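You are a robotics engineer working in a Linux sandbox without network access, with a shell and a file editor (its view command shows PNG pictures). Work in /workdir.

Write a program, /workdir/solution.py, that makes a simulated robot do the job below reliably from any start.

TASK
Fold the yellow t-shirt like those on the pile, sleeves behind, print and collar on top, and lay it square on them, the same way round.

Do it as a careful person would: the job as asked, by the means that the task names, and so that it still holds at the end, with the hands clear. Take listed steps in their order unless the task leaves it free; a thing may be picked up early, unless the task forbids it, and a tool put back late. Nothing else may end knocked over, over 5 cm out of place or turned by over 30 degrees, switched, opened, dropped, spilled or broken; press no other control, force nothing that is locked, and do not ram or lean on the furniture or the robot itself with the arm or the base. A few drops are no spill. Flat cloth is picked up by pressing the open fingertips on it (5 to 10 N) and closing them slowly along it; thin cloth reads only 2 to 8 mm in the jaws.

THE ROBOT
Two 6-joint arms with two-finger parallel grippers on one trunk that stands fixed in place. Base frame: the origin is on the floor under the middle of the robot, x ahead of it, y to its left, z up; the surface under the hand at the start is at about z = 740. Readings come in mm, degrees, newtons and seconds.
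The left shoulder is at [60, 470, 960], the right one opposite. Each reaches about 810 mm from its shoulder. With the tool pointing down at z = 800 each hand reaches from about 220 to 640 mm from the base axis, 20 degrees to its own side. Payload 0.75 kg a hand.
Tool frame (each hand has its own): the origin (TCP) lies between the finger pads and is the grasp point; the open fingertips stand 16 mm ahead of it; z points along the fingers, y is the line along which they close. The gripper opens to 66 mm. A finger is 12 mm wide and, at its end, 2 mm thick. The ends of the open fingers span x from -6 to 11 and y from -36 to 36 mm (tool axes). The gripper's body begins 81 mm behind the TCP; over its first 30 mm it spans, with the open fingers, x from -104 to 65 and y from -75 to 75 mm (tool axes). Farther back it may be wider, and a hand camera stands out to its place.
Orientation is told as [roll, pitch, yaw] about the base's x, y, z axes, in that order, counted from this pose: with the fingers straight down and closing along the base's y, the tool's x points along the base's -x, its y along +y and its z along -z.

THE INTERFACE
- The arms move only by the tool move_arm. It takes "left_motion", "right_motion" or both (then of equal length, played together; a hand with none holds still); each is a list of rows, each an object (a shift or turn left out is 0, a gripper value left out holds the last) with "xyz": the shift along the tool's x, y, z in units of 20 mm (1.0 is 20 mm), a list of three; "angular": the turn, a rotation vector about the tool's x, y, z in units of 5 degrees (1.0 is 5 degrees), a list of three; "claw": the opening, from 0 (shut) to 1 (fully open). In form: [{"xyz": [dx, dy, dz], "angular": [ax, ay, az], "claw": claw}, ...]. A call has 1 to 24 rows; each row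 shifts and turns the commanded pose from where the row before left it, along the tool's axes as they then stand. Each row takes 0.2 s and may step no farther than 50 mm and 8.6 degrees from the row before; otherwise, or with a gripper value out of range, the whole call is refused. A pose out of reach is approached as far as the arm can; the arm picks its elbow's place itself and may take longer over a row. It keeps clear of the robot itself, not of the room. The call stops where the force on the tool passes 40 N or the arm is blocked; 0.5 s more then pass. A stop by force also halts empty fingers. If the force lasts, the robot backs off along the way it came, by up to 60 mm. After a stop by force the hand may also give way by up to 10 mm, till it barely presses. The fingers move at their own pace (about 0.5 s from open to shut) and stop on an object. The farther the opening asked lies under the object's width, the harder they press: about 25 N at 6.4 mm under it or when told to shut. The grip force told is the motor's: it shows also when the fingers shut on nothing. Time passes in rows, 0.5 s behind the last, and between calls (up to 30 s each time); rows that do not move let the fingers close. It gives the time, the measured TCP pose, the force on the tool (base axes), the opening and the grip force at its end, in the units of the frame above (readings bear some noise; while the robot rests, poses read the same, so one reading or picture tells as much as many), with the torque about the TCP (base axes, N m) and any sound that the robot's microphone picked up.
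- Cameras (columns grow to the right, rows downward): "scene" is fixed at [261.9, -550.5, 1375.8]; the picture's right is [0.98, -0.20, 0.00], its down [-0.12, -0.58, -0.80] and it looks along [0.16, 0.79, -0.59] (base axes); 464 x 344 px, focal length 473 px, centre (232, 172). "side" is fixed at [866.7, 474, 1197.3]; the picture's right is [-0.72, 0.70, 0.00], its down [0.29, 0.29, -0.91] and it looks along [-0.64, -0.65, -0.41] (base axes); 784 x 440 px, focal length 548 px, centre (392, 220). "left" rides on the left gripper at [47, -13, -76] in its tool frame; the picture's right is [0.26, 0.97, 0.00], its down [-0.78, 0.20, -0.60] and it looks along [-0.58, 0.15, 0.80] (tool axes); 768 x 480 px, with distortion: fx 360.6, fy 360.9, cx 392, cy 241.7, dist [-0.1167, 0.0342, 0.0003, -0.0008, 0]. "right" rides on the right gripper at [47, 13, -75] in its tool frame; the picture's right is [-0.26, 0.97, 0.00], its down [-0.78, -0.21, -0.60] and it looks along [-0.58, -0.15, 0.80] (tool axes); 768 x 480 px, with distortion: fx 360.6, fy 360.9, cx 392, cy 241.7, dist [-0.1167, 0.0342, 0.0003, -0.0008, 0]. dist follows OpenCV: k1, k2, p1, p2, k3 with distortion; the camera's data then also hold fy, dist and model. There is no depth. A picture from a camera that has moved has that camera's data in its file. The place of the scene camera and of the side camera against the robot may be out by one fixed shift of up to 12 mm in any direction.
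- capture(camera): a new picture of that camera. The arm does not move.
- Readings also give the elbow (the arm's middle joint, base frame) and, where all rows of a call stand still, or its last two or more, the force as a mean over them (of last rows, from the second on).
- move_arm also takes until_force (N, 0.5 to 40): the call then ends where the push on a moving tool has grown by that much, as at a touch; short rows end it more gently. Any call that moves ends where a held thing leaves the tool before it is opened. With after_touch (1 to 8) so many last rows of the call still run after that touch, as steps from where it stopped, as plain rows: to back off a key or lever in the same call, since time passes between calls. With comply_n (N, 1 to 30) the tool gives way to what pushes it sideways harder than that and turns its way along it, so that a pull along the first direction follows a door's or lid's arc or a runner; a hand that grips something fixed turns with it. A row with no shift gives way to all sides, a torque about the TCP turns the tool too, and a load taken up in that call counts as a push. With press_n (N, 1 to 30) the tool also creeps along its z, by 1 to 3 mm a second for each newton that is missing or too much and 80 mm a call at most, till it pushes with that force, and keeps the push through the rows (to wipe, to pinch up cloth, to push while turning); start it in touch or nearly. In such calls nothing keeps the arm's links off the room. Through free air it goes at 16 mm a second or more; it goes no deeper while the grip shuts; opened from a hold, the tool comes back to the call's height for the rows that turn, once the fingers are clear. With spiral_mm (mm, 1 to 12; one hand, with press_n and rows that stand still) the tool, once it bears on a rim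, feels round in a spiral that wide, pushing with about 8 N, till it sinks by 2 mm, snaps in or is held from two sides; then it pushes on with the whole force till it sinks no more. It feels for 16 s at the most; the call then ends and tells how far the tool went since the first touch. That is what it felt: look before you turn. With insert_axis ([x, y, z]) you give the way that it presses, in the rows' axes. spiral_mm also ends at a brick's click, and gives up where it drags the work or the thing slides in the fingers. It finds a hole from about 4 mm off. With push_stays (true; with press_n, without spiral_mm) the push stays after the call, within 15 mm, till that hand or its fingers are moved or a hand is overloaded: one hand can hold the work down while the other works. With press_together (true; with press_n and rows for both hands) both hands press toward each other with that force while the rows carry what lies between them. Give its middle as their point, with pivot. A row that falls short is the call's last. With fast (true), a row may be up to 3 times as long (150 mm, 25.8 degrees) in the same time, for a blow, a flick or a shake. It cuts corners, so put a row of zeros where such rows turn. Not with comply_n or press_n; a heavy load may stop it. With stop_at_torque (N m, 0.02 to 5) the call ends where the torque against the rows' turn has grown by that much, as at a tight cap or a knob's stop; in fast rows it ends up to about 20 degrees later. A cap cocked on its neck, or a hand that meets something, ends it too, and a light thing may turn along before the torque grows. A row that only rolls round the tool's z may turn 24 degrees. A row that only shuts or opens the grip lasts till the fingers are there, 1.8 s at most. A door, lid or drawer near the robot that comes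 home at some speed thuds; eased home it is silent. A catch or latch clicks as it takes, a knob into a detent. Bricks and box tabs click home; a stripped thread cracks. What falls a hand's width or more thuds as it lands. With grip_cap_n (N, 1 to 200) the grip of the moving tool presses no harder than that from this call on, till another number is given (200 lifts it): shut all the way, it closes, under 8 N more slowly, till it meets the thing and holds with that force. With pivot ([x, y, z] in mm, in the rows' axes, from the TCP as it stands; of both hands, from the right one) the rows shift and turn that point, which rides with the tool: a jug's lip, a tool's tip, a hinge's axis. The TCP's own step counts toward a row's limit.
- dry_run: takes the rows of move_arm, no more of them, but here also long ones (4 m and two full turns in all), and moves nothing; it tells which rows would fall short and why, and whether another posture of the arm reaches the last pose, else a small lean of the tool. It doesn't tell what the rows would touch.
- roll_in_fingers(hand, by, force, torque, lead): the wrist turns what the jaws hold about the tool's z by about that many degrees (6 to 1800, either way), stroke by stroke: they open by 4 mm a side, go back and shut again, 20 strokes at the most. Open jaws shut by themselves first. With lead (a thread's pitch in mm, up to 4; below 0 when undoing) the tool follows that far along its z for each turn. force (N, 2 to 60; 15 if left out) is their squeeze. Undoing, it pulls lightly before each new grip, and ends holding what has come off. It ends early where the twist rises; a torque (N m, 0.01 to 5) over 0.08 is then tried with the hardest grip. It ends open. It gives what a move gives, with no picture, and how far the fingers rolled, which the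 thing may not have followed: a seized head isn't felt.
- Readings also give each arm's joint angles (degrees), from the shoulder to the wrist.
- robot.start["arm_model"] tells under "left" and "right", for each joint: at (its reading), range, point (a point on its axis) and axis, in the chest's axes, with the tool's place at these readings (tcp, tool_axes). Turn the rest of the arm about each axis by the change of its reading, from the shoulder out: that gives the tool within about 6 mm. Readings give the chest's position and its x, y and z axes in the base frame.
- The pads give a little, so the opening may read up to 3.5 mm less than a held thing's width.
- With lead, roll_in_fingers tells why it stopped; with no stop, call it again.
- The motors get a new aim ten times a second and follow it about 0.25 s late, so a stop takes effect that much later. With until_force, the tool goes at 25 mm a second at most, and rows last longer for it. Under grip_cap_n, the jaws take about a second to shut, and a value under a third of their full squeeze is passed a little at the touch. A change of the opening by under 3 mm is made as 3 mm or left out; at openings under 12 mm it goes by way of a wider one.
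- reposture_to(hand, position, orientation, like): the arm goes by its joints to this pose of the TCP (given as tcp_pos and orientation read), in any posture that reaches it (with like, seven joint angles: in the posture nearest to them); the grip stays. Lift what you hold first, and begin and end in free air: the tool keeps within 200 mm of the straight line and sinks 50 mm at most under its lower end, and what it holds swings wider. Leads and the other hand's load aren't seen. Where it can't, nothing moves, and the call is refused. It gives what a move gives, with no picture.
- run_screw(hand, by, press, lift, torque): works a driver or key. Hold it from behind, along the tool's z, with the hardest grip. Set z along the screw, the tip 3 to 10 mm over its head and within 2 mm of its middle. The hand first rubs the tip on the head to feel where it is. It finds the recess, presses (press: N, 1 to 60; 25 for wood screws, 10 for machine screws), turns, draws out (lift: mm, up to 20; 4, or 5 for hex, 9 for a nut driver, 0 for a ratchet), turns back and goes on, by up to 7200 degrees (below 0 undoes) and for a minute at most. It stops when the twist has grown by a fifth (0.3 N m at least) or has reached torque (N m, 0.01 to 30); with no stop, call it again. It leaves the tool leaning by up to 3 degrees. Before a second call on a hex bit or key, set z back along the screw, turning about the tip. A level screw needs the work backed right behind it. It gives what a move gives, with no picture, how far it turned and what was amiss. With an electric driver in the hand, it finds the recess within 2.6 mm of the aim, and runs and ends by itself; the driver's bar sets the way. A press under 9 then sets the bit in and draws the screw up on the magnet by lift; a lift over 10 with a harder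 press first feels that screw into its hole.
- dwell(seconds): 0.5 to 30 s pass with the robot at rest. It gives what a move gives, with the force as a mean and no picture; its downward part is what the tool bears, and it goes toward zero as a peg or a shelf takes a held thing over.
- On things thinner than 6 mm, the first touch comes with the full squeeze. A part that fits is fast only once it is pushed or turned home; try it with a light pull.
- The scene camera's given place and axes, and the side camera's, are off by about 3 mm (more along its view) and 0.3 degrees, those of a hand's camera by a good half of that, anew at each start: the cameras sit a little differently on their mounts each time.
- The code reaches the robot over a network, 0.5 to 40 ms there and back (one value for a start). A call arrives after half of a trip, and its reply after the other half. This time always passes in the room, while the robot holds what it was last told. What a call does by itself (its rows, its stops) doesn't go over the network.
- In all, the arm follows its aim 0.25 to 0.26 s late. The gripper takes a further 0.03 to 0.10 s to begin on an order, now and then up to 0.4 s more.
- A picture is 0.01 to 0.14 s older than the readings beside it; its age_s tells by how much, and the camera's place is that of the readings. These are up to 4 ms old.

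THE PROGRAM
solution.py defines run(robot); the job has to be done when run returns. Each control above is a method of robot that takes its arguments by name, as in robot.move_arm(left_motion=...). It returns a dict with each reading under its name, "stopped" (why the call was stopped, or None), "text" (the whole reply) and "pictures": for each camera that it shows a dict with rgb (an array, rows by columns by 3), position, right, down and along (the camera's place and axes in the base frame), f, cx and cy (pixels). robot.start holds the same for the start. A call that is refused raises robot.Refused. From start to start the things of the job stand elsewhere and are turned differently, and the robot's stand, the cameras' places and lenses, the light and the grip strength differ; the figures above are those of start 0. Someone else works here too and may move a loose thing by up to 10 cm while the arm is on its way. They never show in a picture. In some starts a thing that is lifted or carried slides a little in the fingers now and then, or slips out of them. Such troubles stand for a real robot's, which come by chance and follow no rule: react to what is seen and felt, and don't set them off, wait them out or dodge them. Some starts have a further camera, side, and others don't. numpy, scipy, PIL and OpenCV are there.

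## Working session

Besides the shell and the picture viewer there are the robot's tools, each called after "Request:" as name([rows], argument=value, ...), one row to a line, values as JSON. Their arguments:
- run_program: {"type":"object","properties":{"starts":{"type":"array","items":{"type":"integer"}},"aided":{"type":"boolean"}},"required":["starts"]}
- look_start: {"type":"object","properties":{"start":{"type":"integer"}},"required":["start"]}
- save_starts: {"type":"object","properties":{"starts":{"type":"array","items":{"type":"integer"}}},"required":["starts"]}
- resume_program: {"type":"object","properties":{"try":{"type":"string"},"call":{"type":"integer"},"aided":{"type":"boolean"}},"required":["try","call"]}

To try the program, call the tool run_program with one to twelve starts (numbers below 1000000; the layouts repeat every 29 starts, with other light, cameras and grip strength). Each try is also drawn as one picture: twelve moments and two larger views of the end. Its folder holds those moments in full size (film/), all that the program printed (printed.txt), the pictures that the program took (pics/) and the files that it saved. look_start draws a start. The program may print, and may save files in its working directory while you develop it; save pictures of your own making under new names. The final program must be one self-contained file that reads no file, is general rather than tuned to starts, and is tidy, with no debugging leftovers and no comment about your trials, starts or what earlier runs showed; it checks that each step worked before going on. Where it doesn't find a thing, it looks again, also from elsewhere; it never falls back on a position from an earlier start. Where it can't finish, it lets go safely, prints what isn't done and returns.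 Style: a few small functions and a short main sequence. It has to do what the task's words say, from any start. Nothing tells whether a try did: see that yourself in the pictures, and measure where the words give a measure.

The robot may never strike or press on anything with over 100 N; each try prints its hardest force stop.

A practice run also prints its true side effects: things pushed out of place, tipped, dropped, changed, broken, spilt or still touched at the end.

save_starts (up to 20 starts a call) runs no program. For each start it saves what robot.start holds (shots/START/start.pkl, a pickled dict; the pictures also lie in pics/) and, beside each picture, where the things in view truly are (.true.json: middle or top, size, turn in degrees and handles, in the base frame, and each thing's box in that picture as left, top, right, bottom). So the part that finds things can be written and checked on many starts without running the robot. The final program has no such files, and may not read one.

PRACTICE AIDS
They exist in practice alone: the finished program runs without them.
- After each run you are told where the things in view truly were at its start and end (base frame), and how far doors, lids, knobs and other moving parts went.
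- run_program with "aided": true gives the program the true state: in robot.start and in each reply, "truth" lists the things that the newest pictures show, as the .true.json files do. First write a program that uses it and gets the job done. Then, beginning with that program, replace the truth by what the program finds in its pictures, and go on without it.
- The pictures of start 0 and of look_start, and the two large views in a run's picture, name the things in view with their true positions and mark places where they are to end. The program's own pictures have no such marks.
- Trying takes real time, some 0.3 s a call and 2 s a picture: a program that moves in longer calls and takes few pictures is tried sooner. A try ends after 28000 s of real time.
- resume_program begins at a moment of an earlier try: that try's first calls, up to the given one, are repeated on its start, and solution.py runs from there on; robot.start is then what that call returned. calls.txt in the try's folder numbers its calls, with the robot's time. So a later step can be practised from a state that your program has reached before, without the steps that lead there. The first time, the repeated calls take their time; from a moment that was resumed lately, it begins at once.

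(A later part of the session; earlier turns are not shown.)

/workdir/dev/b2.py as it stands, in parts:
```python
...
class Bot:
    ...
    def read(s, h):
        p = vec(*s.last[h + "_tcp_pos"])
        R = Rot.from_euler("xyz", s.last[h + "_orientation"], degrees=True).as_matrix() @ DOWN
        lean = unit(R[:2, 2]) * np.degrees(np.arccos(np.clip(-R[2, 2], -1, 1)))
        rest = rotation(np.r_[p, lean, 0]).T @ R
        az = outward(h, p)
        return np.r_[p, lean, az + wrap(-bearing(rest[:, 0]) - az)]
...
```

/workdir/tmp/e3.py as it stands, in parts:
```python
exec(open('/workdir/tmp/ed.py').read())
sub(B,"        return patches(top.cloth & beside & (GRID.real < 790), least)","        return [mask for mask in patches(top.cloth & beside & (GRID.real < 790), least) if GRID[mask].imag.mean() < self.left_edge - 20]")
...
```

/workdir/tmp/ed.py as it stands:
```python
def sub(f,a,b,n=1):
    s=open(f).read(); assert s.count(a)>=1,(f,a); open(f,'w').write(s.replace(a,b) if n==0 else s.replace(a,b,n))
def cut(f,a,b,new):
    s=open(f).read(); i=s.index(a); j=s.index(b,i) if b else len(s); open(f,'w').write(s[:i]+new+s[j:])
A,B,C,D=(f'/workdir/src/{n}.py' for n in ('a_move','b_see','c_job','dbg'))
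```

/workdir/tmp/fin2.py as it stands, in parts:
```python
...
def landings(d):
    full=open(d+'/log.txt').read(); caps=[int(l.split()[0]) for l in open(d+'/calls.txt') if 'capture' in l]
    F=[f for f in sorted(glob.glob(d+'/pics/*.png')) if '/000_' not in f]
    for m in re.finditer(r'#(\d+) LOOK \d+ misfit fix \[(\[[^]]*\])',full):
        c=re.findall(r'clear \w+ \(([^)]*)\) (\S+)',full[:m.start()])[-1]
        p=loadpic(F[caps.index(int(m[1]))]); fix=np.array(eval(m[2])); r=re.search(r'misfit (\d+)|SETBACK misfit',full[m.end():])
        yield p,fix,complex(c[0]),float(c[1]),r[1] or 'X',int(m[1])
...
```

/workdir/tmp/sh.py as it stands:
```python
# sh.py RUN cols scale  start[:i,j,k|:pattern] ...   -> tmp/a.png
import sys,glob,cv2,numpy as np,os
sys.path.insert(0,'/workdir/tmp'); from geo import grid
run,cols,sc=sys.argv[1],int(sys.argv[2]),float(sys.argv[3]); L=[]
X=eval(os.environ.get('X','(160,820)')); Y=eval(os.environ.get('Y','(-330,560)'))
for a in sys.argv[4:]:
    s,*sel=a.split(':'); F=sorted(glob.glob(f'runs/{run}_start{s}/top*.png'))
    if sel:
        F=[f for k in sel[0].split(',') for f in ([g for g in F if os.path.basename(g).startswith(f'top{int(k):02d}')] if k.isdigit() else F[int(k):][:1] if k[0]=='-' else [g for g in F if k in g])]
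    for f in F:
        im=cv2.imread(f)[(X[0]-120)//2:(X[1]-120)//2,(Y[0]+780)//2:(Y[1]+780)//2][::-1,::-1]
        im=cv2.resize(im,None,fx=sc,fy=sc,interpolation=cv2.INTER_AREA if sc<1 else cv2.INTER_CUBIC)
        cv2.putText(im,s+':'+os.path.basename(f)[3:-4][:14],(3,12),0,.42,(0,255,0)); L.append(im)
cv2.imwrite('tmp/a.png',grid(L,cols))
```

```bash
cd /workdir; for s in 29 30 34 35 36 37 38 39 40 41 47 77; do echo "== $s $(grep VAR runs/056_start$s/log.txt | grep -o "'smooth': [0-9]*") $(grep -o 'left edge.*' runs/056_start$s/log.txt)"; grep -h "cuff\|tail\|diagonal\| flat \| strip \|bundle\|on pile\|misfit [0-9]\|SETBACK\|!!\|smoothed" runs/056_start$s/log.txt | grep -v "STEP\|LOOK" | cut -c1-130; done
python3 - <<'EOF'
exec(open('/workdir/tmp/ed.py').read())
sub('/workdir/tmp/fin2.py',r"""r'#(\d+) LOOK \d+ misfit fix \[(\[[^]]*\])'""",r"""r'#(\d+) LOOK \d+ misfit fix \[.*?(\[[^]]*\])\]\n'""")
sub('/workdir/tmp/fin2.py',r"""r'misfit (\d+)|SETBACK misfit'""",r"""r'(?:misfit|smoothed) (\d+)|SETBACK misfit'""")
EOF
python3 tmp/fin2.py 056 6 0.92
```

```text
== 29 'smooth': 15 left edge 422.0
10s #9 cuff 7.2 (406+232j) 28628.0
28s #18 tail 10.0
51s #29 diagonal True False -135.2 117864.0
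74s #41 flat True (420+344j) -83.2 -88.8 98.3 7.1 (452+205j)
96s #53 flat False (397+411j) -97.2 -90.7 101.4 5.9 (497+152j)
110s #64 strip (402+156j) 85.5 (473.8 197.7 11.5) 171.3 207.7
131s #76 bundle (395+55j) 82.1 (244.7 207.1 11.2)
143s #84 bundle (368+120j) 174.6 (245.9 205.3 10.8)
159s #95 bundle (371+118j) 174.4 (240.9 208.1 6.6)
185s #109 on pile (-1-2j) (-1-4j) -122.7 119.1 -95.1 130.6 1.8 (235.1 217.6 5.5)
185s #109 misfit 23.1 22
195s #114 on pile (-5-1j) (-1-4j) -126.0 118.7 -94.7 131.1 1.8 (238.2 218.2 5.3)
195s #114 smoothed 23.6
232s #135 SETBACK stack the shirt does not lie square on the pile
240s #143 cuff 7.8 (395+59j) 48480.0
262s #152 tail 50.0
280s #163 diagonal False False -104.3 113972.0
286s #169 cuff 9.2 (344+287j) 114672.0
306s #178 tail 118.0
326s #189 diagonal False False 21.4 65772.0
331s #195 cuff 6.2 (413+138j) 62884.0
352s #204 tail 52.0
375s #215 diagonal False False 8.0 63548.0
380s #221 cuff 7.9 (477-39j) 62100.0
402s #230 tail 104.0
421s #241 diagonal False False 13.9 61176.0
426s #247 cuff 5.2 (454+160j) 59160.0
448s #256 tail 78.0
== 30 'smooth': 15 left edge 572.0
10s #9 cuff 6.7 (378+357j) 28812.0
29s #18 tail 14.0
49s #29 diagonal True False -134.5 114528.0
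68s #41 flat True (418+404j) -84.0 -89.4 94.4 9.5 (462+163j)
90s #53 flat False (407+415j) -95.0 -91.7 97.5 9.0 (483+155j)
106s #64 strip (403+163j) 83.5 (473.5 187.0 12.0) 159.5 206.0
126s #76 bundle (388+75j) 81.1 (235.8 202.2 7.7)
138s #84 bundle (379+129j) 175.2 (238.6 202.5 10.3)
151s #94 bundle (380+127j) 175.3 (238.3 202.6 10.6)
180s #108 on pile (-3-5j) (-2-9j) -135.4 128.0 -104.6 105.9 -8.4 (239.5 199.8 5.5)
180s #108 misfit 25.3 22
189s #113 on pile (-34-9j) (-1-8j) -140.5 116.2 -106.0 105.6 -5.8 (245.6 199.3 5.9)
189s #113 smoothed 34.3
224s #133 SETBACK stack the shirt does not lie square on the pile
230s #141 cuff 6.1 (349+119j) 35832.0
248s #150 tail 134.0
269s #161 diagonal False False 8.2 100696.0
274s #167 cuff 4.5 (549+304j) 100076.0
291s #176 tail 52.0
310s #187 diagonal False False -170.4 110540.0
315s #193 cuff 7.4 (338-31j) 109448.0
334s #202 tail 66.0
354s #213 diagonal True True -135.3 124508.0
374s #225 flat False (437+394j) -92.3 -93.6 105.8 4.3 (451+157j)
396s #237 flat True (400+422j) -90.9 -89.6 92.1 5.6 (476+164j)
417s #249 flat False (404+413j) -93.8 -92.1 95.1 7.3 (488+145j)
433s #260 strip (398+169j) 82.3 (464.6 191.7 11.8) 161.8 208.4
453s #272 bundle (374+81j) 79.1 (215.4 206.6 7.1)
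466s #280 bundle (383+129j) 175.7 (210.6 209.9 5.5)
479s #290 bundle (383+128j) 176.2 (210.8 208.9 7.0)
508s #304 on pile (-25-20j) (-1-6j) -136.8 127.3 -105.2 106.5 -6.7 (244.3 203.6 4.5)
508s #304 misfit 26.1 23
518s #309 on pile (-54-19j) (-2-6j) -135.8 119.8 -104.1 109.6 -2.1 (249.7 205.5 3.5)
518s #309 smoothed 50.9
552s #329 SETBACK stack the shirt does not lie square on the pile
558s #337 cuff 8.8 (411+306j) 36276.0
576s #346 tail 166.0
590s #356 cuff 8.6 (313+65j) 54168.0
609s #365 tail 8.0
== 34 'smooth': 8 left edge 466.0
10s #9 cuff 6.4 (310+289j) 27216.0
30s #18 tail 46.0
50s #29 diagonal True False -133.4 115864.0
69s #41 flat True (418+359j) -83.0 -91.5 86.6 9.7 (446+226j)
90s #53 flat False (412+416j) -94.3 -89.8 109.7 2.7 (497+148j)
106s #64 strip (404+164j) 87.4 (475.9 193.6 13.3) 178.6 198.3
126s #76 bundle (408+60j) 84.4 (237.1 208.2 9.0)
138s #84 bundle (384+130j) 175.2 (234.4 210.1 10.5)
152s #94 bundle (384+130j) 175.1 (234.6 211.0 11.4)
175s #108 on pile (5+4j) (-2-8j) -116.7 133.3 -105.9 115.2 -4.6 (233.3 217.3 6.1)
175s #108 misfit 13.7 22
185s #113 on pile (-35+4j) (-1-6j) -133.3 112.9 -105.4 116.4 -1.8 (243.8 219.0 2.9)
185s #113 smoothed 34.6
== 35 'smooth': 15 left edge 470.0
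9s #9 cuff 6.6 (346+263j) 28644.0
28s #18 tail 24.0
47s #29 diagonal True False -134.9 114512.0
67s #41 flat True (423+335j) -87.9 -91.9 102.8 5.9 (467+158j)
88s #53 flat False (409+406j) -96.0 -91.3 104.1 3.0 (496+147j)
102s #64 strip (401+147j) 82.0 (480.7 191.1 12.8) 169.1 209.0
121s #76 bundle (377+45j) 77.7 (251.4 209.9 5.0)
133s #84 bundle (373+115j) 171.5 (243.5 212.9 5.4)
147s #94 bundle (373+114j) 171.5 (243.9 213.1 5.2)
174s #108 on pile (22-3j) (-0-3j) -103.7 137.5 -107.7 114.0 0.5 (234.0 218.0 6.3)
174s #108 misfit 15.5 22
184s #113 on pile (20-2j) (-0-4j) -106.4 136.5 -107.7 114.4 0.5 (236.2 217.7 5.5)
184s #113 smoothed 14.5
== 36 'smooth': 15 left edge 418.0
10s #9 cuff 6.6 (332+213j) 26456.0
29s #18 tail 4.0
49s #29 diagonal True False -136.8 111604.0
68s #41 flat True (423+345j) -87.5 -93.8 95.4 10.6 (457+162j)
90s #53 flat False (408+411j) -96.3 -92.4 100.9 4.8 (498+145j)
105s #64 strip (395+159j) 82.1 (473.9 186.1 16.0) 166.6 205.0
126s #76 bundle (379+64j) 81.1 (243.7 203.2 11.7)
138s #84 bundle (381+123j) 176.8 (235.1 206.2 9.1)
152s #94 bundle (381+122j) 177.1 (235.8 207.2 8.8)
180s #108 on pile (-4-6j) (-2-7j) -119.6 125.1 -103.6 109.7 -3.4 (232.7 211.4 3.8)
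180s #108 misfit 10.2 22
190s #113 on pile (-28-3j) (-3-7j) -128.1 123.3 -116.1 110.9 -3.9 (243.6 218.4 6.7)
190s #113 smoothed 29.1
== 37 'smooth': 8 left edge 520.0
8s #9 cuff 7.2 (311+302j) 29412.0
27s #18 tail 36.0
46s #29 diagonal True False -134.7 124252.0
66s #41 flat True (418+351j) -85.6 -90.9 96.4 3.3 (462+195j)
87s #53 flat False (398+416j) -95.3 -92.4 94.1 4.5 (493+159j)
102s #64 strip (394+162j) 82.8 (474.1 188.8 10.2) 168.7 203.2
122s #76 bundle (394+69j) 80.7 (248.7 207.7 11.4)
134s #84 bundle (383+133j) 174.4 (251.7 211.1 12.5)
146s #94 bundle (383+132j) 174.4 (252.2 213.0 12.0)
168s #108 on pile (-1+1j) (-1-5j) -119.8 134.3 -104.0 115.9 -4.6 (235.1 214.1 7.6)
168s #108 misfit 13.7 22
178s #113 on pile (-32+1j) (-1-5j) -136.0 133.0 -109.7 116.2 -7.2 (244.3 214.5 11.0)
178s #113 smoothed 32.6
== 38 'smooth': 8 left edge 420.0
9s #9 cuff 7.2 (402+238j) 26612.0
26s #18 tail 40.0
49s #29 diagonal True False -134.9 120988.0
69s #41 flat True (429+342j) -86.7 -91.7 98.2 5.3 (459+182j)
98s #53 flat False (416+408j) -97.9 -93.7 96.3 11.9 (486+144j)
112s #64 strip (402+162j) 81.9 (470.6 185.4 14.4) 169.2 206.3
131s #76 bundle (407+56j) 79.5 (241.4 204.9 8.5)
144s #84 bundle (371+128j) 163.7 (234.0 206.3 15.5)
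159s #95 bundle (371+127j) 163.9 (234.2 207.3 15.7)
184s #109 on pile (-3-19j) (-3-9j) -125.2 125.1 -108.4 120.3 -2.0 (233.9 223.7 9.9)
184s #109 misfit 19.4 22
194s #114 on pile (-48-23j) (-3-7j) -140.1 122.3 -117.9 115.8 -1.3 (247.4 225.4 11.6)
194s #114 smoothed 46.3
== 39 'smooth': 8 left edge 518.0
9s #9 cuff 7.3 (397+311j) 28176.0
29s #18 tail 42.0
48s #29 diagonal True False -134.8 112484.0
68s #41 flat True (429+337j) -88.7 -93.3 98.4 8.5 (461+147j)
90s #53 flat False (413+410j) -96.9 -90.4 107.5 6.4 (493+112j)
105s #64 strip (398+163j) 80.8 (472.5 180.8 14.6) 170.1 195.0
126s #76 bundle (393+71j) 78.5 (242.4 207.0 16.3)
139s #84 bundle (381+107j) 170.3 (235.6 213.1 17.8)
148s #92 bundle (383+110j) 170.6 (236.8 212.5 19.1)
154s #96 !! stopped in row 9 (right hand): the force on the tool passed its limit at 40 N (the readings are from after the stop); 
166s #105 !! stopped in row 9 (right hand): the force on the tool passed its limit at 40 N (the readings are from after the stop);
176s #112 !! stopped in row 11 (right hand): the force on the tool passed its limit at 40 N (the readings are from after the stop)
207s #135 SETBACK stack the pile did not come within reach
213s #143 cuff 9.0 (416+287j) 41276.0
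231s #152 tail 60.0
250s #163 diagonal True False -140.6 91060.0
270s #175 SETBACK fold_near_side the collar does not show
277s #183 cuff 7.0 (574+273j) 67384.0
295s #192 tail 12.0
315s #203 diagonal False False -171.9 48764.0
320s #209 cuff 9.0 (385-93j) 48736.0
338s #218 tail 88.0
357s #229 diagonal True False -112.2 90516.0
377s #241 flat True (409+338j) -91.1 -87.8 105.0 102.3 (460-87j)
377s #241 SETBACK fold_near_side the hem does not lie open
384s #249 cuff 6.4 (620+207j) 91400.0
403s #258 tail 68.0
422s #269 diagonal True True 141.4 107396.0
427s #275 cuff 3.8 (541+292j) 108936.0
443s #284 tail 80.0
== 40 'smooth': 15 left edge 374.0
9s #9 cuff 7.9 (431+176j) 25660.0
28s #18 tail 8.0
47s #29 diagonal True False -133.2 119832.0
66s #41 flat True (421+343j) -82.7 -89.1 91.3 10.8 (457+197j)
87s #53 flat False (416+399j) -93.6 -89.7 108.2 3.7 (487+152j)
107s #64 strip (414+153j) 84.5 (470.8 202.8 6.8) 192.6 213.5
127s #76 bundle (399+56j) 84.6 (250.8 216.5 6.7)
140s #84 bundle (386+119j) 156.3 (242.2 217.5 6.1)
153s #94 bundle (387+117j) 155.7 (241.7 217.0 7.8)
178s #108 on pile (9-3j) -5j -115.1 135.8 -103.5 132.9 5.4 (235.8 228.1 6.6)
178s #108 misfit 25.4 22
187s #113 on pile (-10+1j) (1-7j) -124.9 133.5 -102.7 133.2 5.7 (236.4 227.8 9.7)
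187s #113 smoothed 25.7
224s #133 SETBACK stack the shirt does not lie square on the pile
232s #141 cuff 8.7 (390+306j) 50148.0
250s #150 tail -24.0
269s #161 diagonal True False 138.5 117292.0
274s #167 cuff 4.8 (572+226j) 116008.0
290s #176 tail 34.0
308s #187 diagonal True False -155.2 127400.0
324s #193 !! None ['left hand out of reach, approached as far as the arm can: row 18 (row 18: joint 6 at its end (1 is at the shou
331s #199 SETBACK fold_near_side the collar does not show
338s #207 cuff 5.9 (684+154j) 120696.0
354s #216 tail 40.0
373s #227 diagonal True False -169.6 123696.0
390s #233 !! None ['left hand out of reach, approached as far as the arm can: row 18 (row 18: joint 6 at its end (1 is at the shou
391s #234 !! None ['left hand out of reach, approached as far as the arm can: row 1 (row 1: joint 6 at its end (1 is at the should
396s #240 SETBACK fold_near_side the collar does not show
403s #248 cuff 7.1 (680+152j) 125384.0
421s #257 tail 70.0
440s #268 diagonal False False -171.8 141616.0
445s #274 cuff 6.3 (303+297j) 140852.0
462s #283 tail 86.0
== 41 'smooth': 8 left edge 420.0
9s #9 cuff 6.7 (267+132j) 27392.0
26s #18 tail 16.0
49s #29 diagonal True False -133.0 112024.0
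73s #41 flat True (436+345j) -86.0 -90.7 108.2 14.5 (461+185j)
98s #53 flat False (413+407j) -94.6 -92.9 104.0 9.7 (494+145j)
112s #64 strip (398+162j) 81.7 (471.4 188.8 9.9) 168.1 202.7
136s #80 bundle (398+71j) 76.0 (252.7 203.0 2.1)
149s #88 bundle (377+96j) 175.3 (242.7 211.6 8.1)
158s #96 bundle (381+108j) 171.9 (243.5 212.4 6.9)
172s #106 bundle (381+107j) 172.1 (243.4 214.0 7.2)
194s #120 on pile (2+1j) (-1-5j) -117.3 127.7 -112.8 116.0 -1.0 (235.1 219.4 7.9)
194s #120 misfit 14.2 22
204s #125 on pile (-33-1j) (-0-4j) -137.0 118.3 -113.6 115.2 -1.9 (245.0 217.0 5.9)
204s #125 smoothed 33.2
== 47 'smooth': 8 left edge 424.0
10s #9 cuff 7.2 (408+211j) 27720.0
29s #18 tail 44.0
52s #29 diagonal True False -127.4 120780.0
75s #41 flat True (425+324j) -93.2 -93.7 94.9 5.8 (472+136j)
101s #53 flat False (413+406j) -94.6 -92.4 95.7 13.0 (485+150j)
115s #64 strip (410+158j) 82.5 (472.6 188.9 17.2) 174.2 207.3
136s #76 bundle (395+61j) 80.8 (241.0 208.1 4.8)
148s #84 bundle (380+122j) 173.3 (229.4 213.3 12.1)
156s #88 !! stopped in row 10 (right hand): the force on the tool passed its limit at 40 N (the readings are from after the stop);
180s #106 bundle (380+122j) 173.1 (228.8 213.9 12.7)
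202s #120 on pile (4-5j) (-2-11j) -124.4 121.6 -103.6 116.5 -1.1 (238.2 216.9 4.6)
202s #120 misfit 9.0 22
212s #125 on pile (-33-13j) (-1-8j) -138.2 115.6 -114.5 108.3 -2.5 (252.3 218.7 2.2)
212s #125 smoothed 32.9
== 77 'smooth': 8 left edge 574.0
10s #9 cuff 7.0 (391+330j) 28552.0
29s #18 tail 36.0
49s #29 diagonal True False -136.1 112824.0
68s #41 flat True (422+352j) -84.4 -92.7 91.7 2.7 (453+192j)
90s #53 flat False (413+411j) -96.0 -91.6 104.7 6.4 (489+163j)
106s #64 strip (408+157j) 85.7 (475.1 200.1 12.4) 178.4 213.6
127s #76 bundle (394+60j) 85.4 (239.3 212.4 13.2)
139s #84 bundle (388+141j) 174.6 (236.4 214.8 10.1)
153s #94 bundle (388+140j) 174.6 (236.4 216.0 10.1)
177s #108 on pile (8+5j) -5j -109.2 131.1 -103.5 125.4 1.5 (234.0 219.6 5.6)
177s #108 misfit 17.9 22
187s #113 on pile (-23+6j) (2-3j) -126.5 122.9 -102.7 124.7 0.9 (237.4 215.8 11.3)
187s #113 smoothed 24.7
```

View /workdir/tmp/a.png

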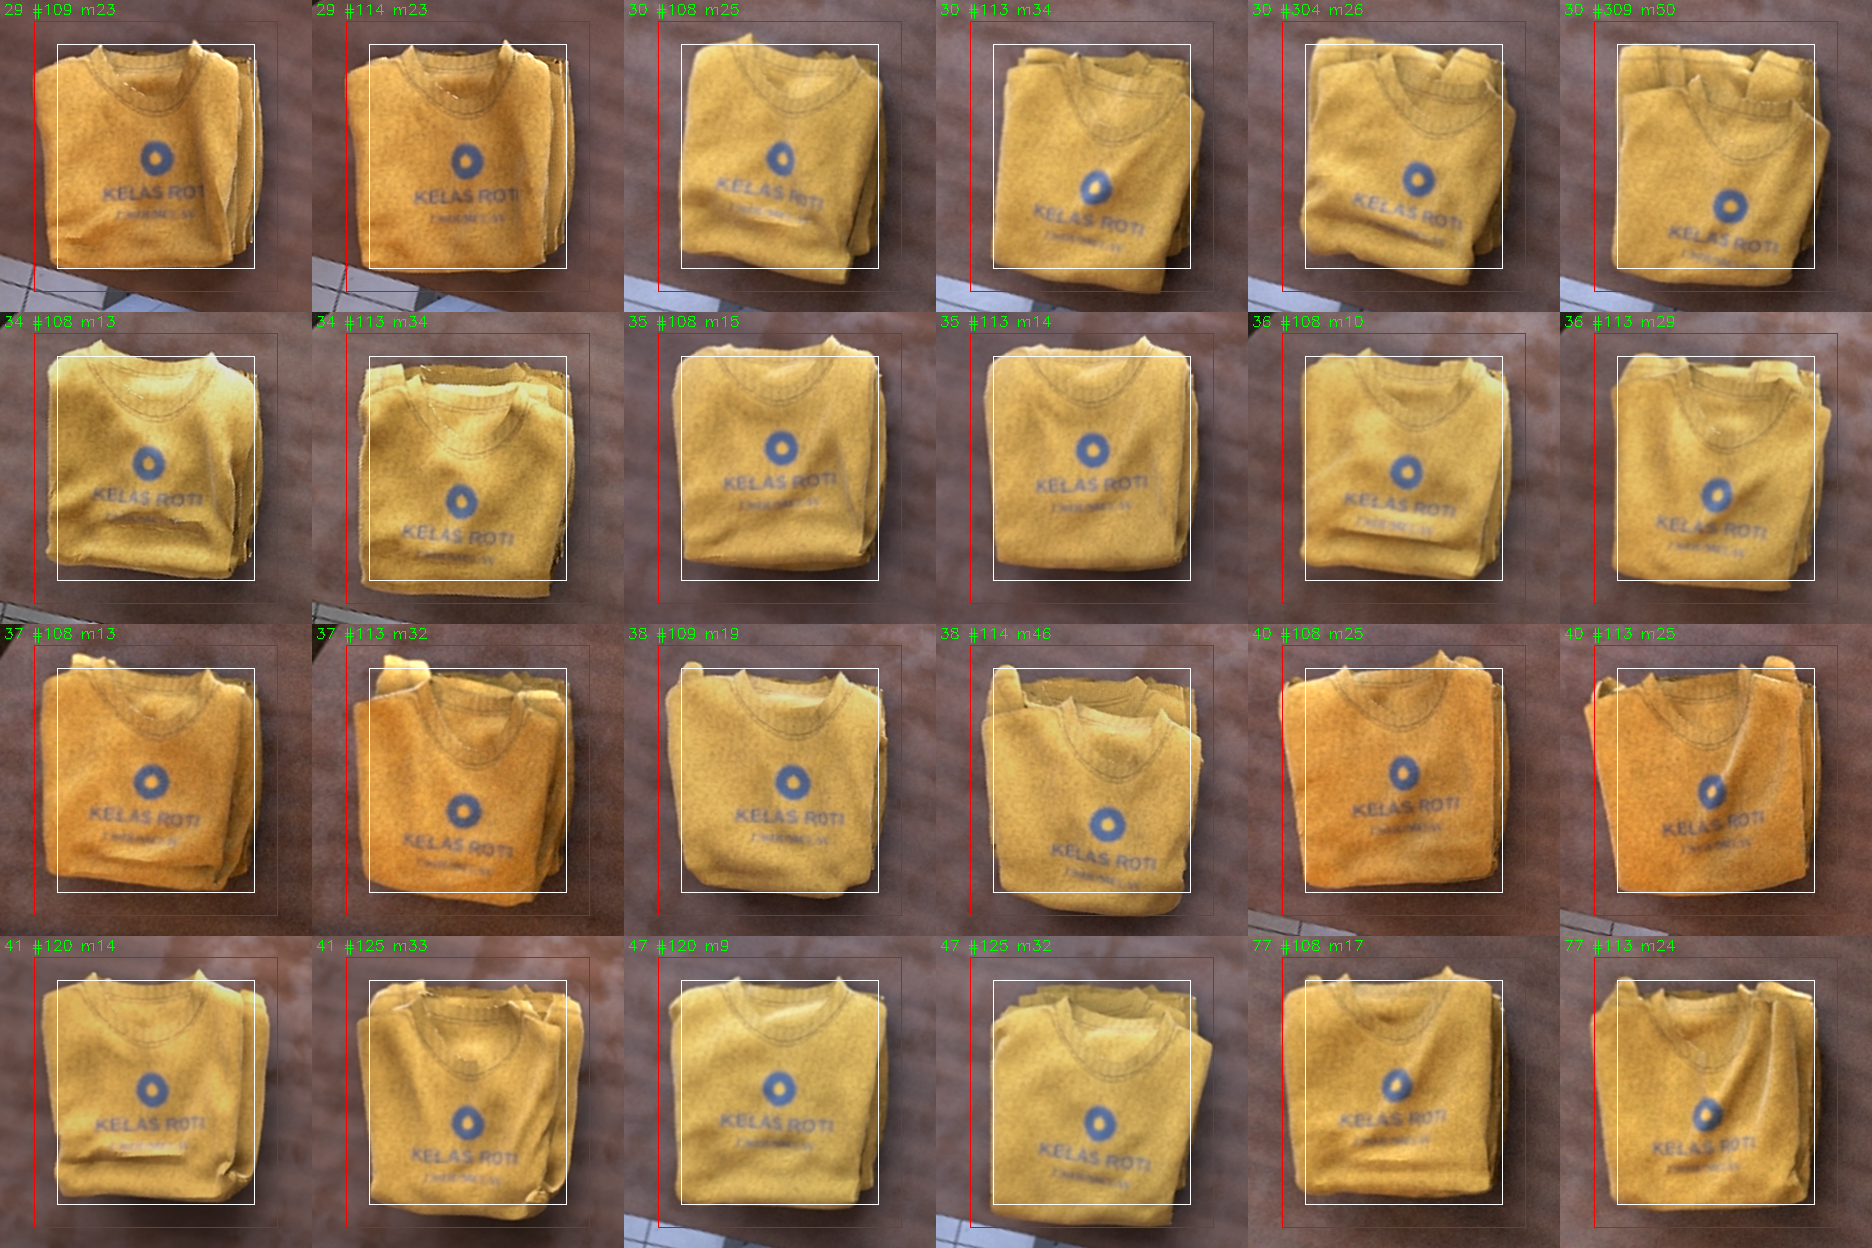

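```bash
cd /workdir; cat > tmp/dg.py <<'EOF'
import re,subprocess,sys,os
A=[]
for s in sys.argv[2:]:
    L=open(f'runs/{sys.argv[1]}_start{s}/log.txt').read().split('\n'); K=[]; on=False
    for l in L:
        m=re.search(r'LOOK (\d+)',l)
        if m: k=m[1]
        if 'SETBACK' in l: on=True
        if on and (' diagonal ' in l or ' cuff ' in l and not K or 'SETBACK fold_near' in l): K.append(k)
    A.append(f'{s}:'+','.join(K))
subprocess.run(['python3','tmp/sh.py',sys.argv[1],'7','0.66',*A],env=dict(os.environ,X='(200,780)',Y='(-300,500)'))
EOF
python3 tmp/dg.py 056 29 30 39 40; awk '/ home /{f=1} f{print} /STEP take_off/{if(f)exit}' runs/056_start39/log.txt | cut -c1-140;  awk '/ home /{f=1} f{print} /STEP lay_on/{if(f)exit}' runs/056_start47/log.txt | cut -c1-140
```

```text
150s #94 home (411-291j) -9.4
150s #94 fetch (415-163j) 6.0 219.2 0.0
150s #94 STEP slide_pile
152s #95   . right 5 [ 403. -438.  856.    2.   14.   81.] err [ 5. -3.  2.] F [ 2. -1.  2.] w 66.0
154s #96 !! stopped in row 9 (right hand): the force on the tool passed its limit at 40 N (the readings are from after the stop); the comman
156s #97   . right 4 [ 411. -446.  884.    3.   14.   79.] err [-2.  1. -7.] F [-1.  1. -3.] w 66.0
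158s #98   . left 5 [ 530.  445. 1270.   36.   -2. -163.] err [-0.  6. -6.] F [-2.  0. -2.] w 66.0
158s #98   . right 5 [ 505. -378. 1270.   35.    7.  172.] err [ 1.  1. -4.] F [-8. -2. -8.] w 66.0
158s #99 LOOK 13 slide_pile fix [[0.83, -2.38, -1.62, -1.13, 0.69, 3.4]]
158s #99 clear False (410-289j) -8.8 (235.3 201.2 4.2)
159s #100   . left 1 [ 530.  445. 1270.   36.   -2. -163.] err [-1.  6. -6.] F [-4.  0. -5.] w 66.0
159s #100   . right 1 [ 480. -424. 1270.   36.    4.  166.] err [ 2.  1. -3.] F [7. 1. 7.] w 66.0
159s #101 LOOK 14 slide_pile fix [[0.92, -2.52, -1.57, -1.53, -0.78, 3.69], [0.83, -2.38, -1.62, -1.13, 0.69, 3.4]]
159s #101 clear False (410-291j) -9.5 (235.3 207.9 2.6)
161s #102   . left 3 [ 530.  445. 1270.   36.   -2. -163.] err [-1.  6. -6.] F [-3.  0. -4.] w 66.0
161s #102   . right 3 [ 500. -626. 1270.   34.  -12.  140.] err [-5. -4.  3.] F [ -9.   4. -10.] w 66.0
161s #103 LOOK 15 slide_pile fix [[0.97, -2.06, -1.77, -0.13, 0.6, 1.42], [0.92, -2.52, -1.57, -1.53, -0.78, 3.69], [0.83, -2.38, -1.62, -1.
161s #103 clear True (410-291j) -9.9 (234.8 208.5 2.5)
161s #103 fetch (415-163j) 5.4 219.7 0.0
161s #103 STEP slide_pile
164s #104   . right 6 [ 401. -438.  856.    2.   14.   80.] err [ 1. -9.  2.] F [ 1. -0.  2.] w 66.0
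166s #105 !! stopped in row 9 (right hand): the force on the tool passed its limit at 40 N (the readings are from after the stop); the comma
168s #106   . right 4 [ 409. -457.  884.    3.   13.   78.] err [-5.  1. -5.] F [-1.  0. -3.] w 66.0
169s #107   . left 5 [ 530.  445. 1270.   36.   -2. -163.] err [-0.  6. -6.] F [-2. -0. -3.] w 66.0
169s #107   . right 5 [ 505. -378. 1270.   35.    7.  172.] err [-6. -3. -4.] F [-6. -2. -8.] w 66.0
169s #108 LOOK 16 slide_pile fix [[0.84, -2.48, -1.64, -1.62, 0.29, 2.64]]
169s #108 clear False (410-289j) -8.4 (234.8 200.6 4.6)
171s #109   . left 1 [ 530.  445. 1270.   36.   -2. -163.] err [-0.  6. -6.] F [-1.  1. -4.] w 66.0
171s #109   . right 1 [ 480. -424. 1270.   36.    4.  166.] err [ 0. -2. -3.] F [5. 2. 8.] w 66.0
171s #110 LOOK 17 slide_pile fix [[1.03, -2.5, -1.63, -2.54, -0.27, 3.56], [0.84, -2.48, -1.64, -1.62, 0.29, 2.64]]
171s #110 clear True (410-292j) -9.4 (234.5 207.5 2.4)
171s #110 fetch (414-164j) 6.0 219.0 0.0
171s #110 STEP slide_pile
173s #111   . right 5 [ 403. -439.  856.    2.   14.   81.] err [ 2. -3.  4.] F [1. 0. 2.] w 66.0
176s #112 !! stopped in row 11 (right hand): the force on the tool passed its limit at 40 N (the readings are from after the stop); the comm
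177s #113   . right 4 [ 421. -413.  883.    0.   13.   83.] err [-6. -0. -8.] F [-2. -0. -4.] w 66.0
179s #114   . left 5 [ 530.  445. 1270.   36.   -2. -163.] err [-0.  6. -6.] F [-1. -1. -2.] w 66.0
179s #114   . right 5 [ 504. -379. 1270.   35.    7.  172.] err [-8. -2. -8.] F [-6. -1. -7.] w 66.0
179s #115 LOOK 18 slide_pile fix [[0.85, -2.53, -1.52, -1.84, 0.42, 2.64]]
179s #115 clear False (415-273j) -8.4 (233.4 205.2 4.1)
180s #116   . left 1 [ 530.  445. 1270.   36.   -2. -163.] err [-0.  6. -6.] F [-2. -0. -1.] w 66.0
180s #116   . right 1 [ 480. -408. 1270.   36.    5.  168.] err [-3.  1. -6.] F [5. 1. 7.] w 66.0
180s #117 LOOK 19 slide_pile fix [[0.96, -2.56, -1.59, -1.6, -0.91, 3.83], [0.85, -2.53, -1.52, -1.84, 0.42, 2.64]]
180s #117 clear False (415-276j) -9.2 (233.0 211.2 2.0)
182s #118   . left 3 [ 530.  445. 1270.   36.   -2. -163.] err [-0.  6. -6.] F [-1.  1. -2.] w 66.0
182s #118   . right 3 [ 505. -611. 1270.   34.  -11.  142.] err [-6. -5. -5.] F [ -8.   3. -10.] w 66.0
182s #119 LOOK 20 slide_pile fix [[1.02, -2.23, -1.74, -1.03, -0.04, 0.92], [0.96, -2.56, -1.59, -1.6, -0.91, 3.83], [0.85, -2.53, -1.52, -1
182s #119 clear True (415-278j) -9.9 (232.7 215.5 4.1)
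182s #119 STEP take_off
150s #86 home (467-451j) -29.3
150s #86 fetch (434-157j) 18.1 623.9 0.0
150s #86 STEP slide_pile
153s #87   . right 6 [ 435. -601.  856.    7.   12.   61.] err [ 5.  0. -0.] F [0. 0. 2.] w 65.6
156s #88 !! stopped in row 10 (right hand): the force on the tool passed its limit at 40 N (the readings are from after the stop); the comma
157s #89   . right 4 [ 465. -596.  883.    7.   13.   59.] err [-8. -3. -8.] F [-0. -0. -3.] w 65.6
159s #90   . left 6 [ 530.  445. 1270.   36.   -2. -163.] err [-2.  5. -1.] F [ 2. -0.  4.] w 66.0
159s #90   . right 6 [ 524. -372. 1270.   35.    7.  172.] err [-1. -5. -4.] F [-9. -1. -9.] w 65.6
159s #91 LOOK 12 slide_pile fix [[-0.46, -1.13, 1.29, 0.29, 0.18, 1.14]]
159s #91 clear False (434-157j) 18.1 (236.7 209.2 1.2)
161s #92   . left 2 [ 530.  445. 1270.   36.   -2. -163.] err [-2.  5. -1.] F [ 2. -0.  4.] w 66.0
161s #92   . right 2 [ 480. -292. 1270.   33.   14.  183.] err [ 4. -3. -8.] F [8. 3. 8.] w 65.6
161s #93 LOOK 13 slide_pile fix [[-0.23, -0.96, 1.4, 0.4, -0.57, 3.04], [-0.46, -1.13, 1.29, 0.29, 0.18, 1.14]]
161s #93 clear False (434-157j) 18.1 (236.7 209.2 1.2)
164s #94   . left 3 [ 530.  445. 1270.   36.   -2. -163.] err [-2.  5. -1.] F [ 2. -0.  2.] w 66.0
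164s #94   . right 3 [ 524. -492. 1270.   36.   -2.  157.] err [-4. -3.  0.] F [-6.  0. -6.] w 65.6
164s #95 LOOK 14 slide_pile fix [[-0.32, -1.02, 1.24, 0.49, -0.52, 2.7], [-0.23, -0.96, 1.4, 0.4, -0.57, 3.04], [-0.46, -1.13, 1.29, 0.29, 0
164s #95 clear False (478-420j) -24.7 (238.3 153.6 25.5)
166s #96   . left 1 [ 530.  445. 1270.   36.   -2. -163.] err [-2.  5. -1.] F [ 1. -0.  2.] w 66.0
166s #96   . right 1 [ 560. -485. 1270.   40.   -1.  158.] err [-6. -6. -2.] F [-9.  0. -9.] w 65.6
166s #97 LOOK 15 slide_pile fix [[-0.55, -0.89, 1.41, -0.64, -0.62, 1.64], [-0.32, -1.02, 1.24, 0.49, -0.52, 2.7], [-0.23, -0.96, 1.4, 0.4, 
166s #97 clear False (478-420j) -24.7 (238.9 153.0 26.0)
166s #97 fetch (440-159j) 17.5 562.3 0.0
166s #97 STEP slide_pile
169s #98   . right 5 [ 458. -572.  856.    6.   13.   65.] err [-2. -5.  3.] F [ 1. -1.  1.] w 65.6
174s #99   . right 24 [ 514. -245.  756.   -4.   13.  108.] err [ 10. -39.   2.] F [-6. -4.  4.] w 65.6
175s #100   . right 1 [ 514. -245.  756.   -4.   13.  108.] err [  9. -24.   2.] F [-6. -5.  5.] w 65.6
176s #101   . right 4 [ 522. -269.  881.   -4.   13.  108.] err [ -2. -10. -17.] F [ 1.  0. -4.] w 65.6
178s #102   . left 5 [ 530.  445. 1270.   36.   -2. -163.] err [-3.  5. -1.] F [-6.  0. -6.] w 66.0
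178s #102   . right 5 [ 530. -374. 1270.   35.    7.  172.] err [-8. -4.  1.] F [-7. -2. -7.] w 65.6
178s #103 LOOK 16 slide_pile fix [[-0.73, -1.27, 1.65, 0.47, 1.62, -1.59]]
178s #103 clear True (455-165j) 12.8 (235.7 215.3 1.7)
178s #103 fetch (453-158j) 13.7 12.5 0.0
180s #104   . left 3 [ 480.  377. 1270.   35.   -8. -172.] err [-0.  4.  1.] F [ 7. -1.  7.] w 66.0
180s #104   . right 3 [ 550. -635. 1270.   41.  -14.  141.] err [-12.  -6.  -1.] F [ -9.   1. -10.] w 65.6
180s #106 LOOK 17 stack fix [[0.92, -1.04, 1.63, 0.9, 1.2, 2.63], [0.01, 0.11, -0.13, 2.82, 1.39, -0.93]]
180s #106 bundle (380+122j) 173.1 (228.8 213.9 12.7)
180s #106 STEP lay_on_pile
```

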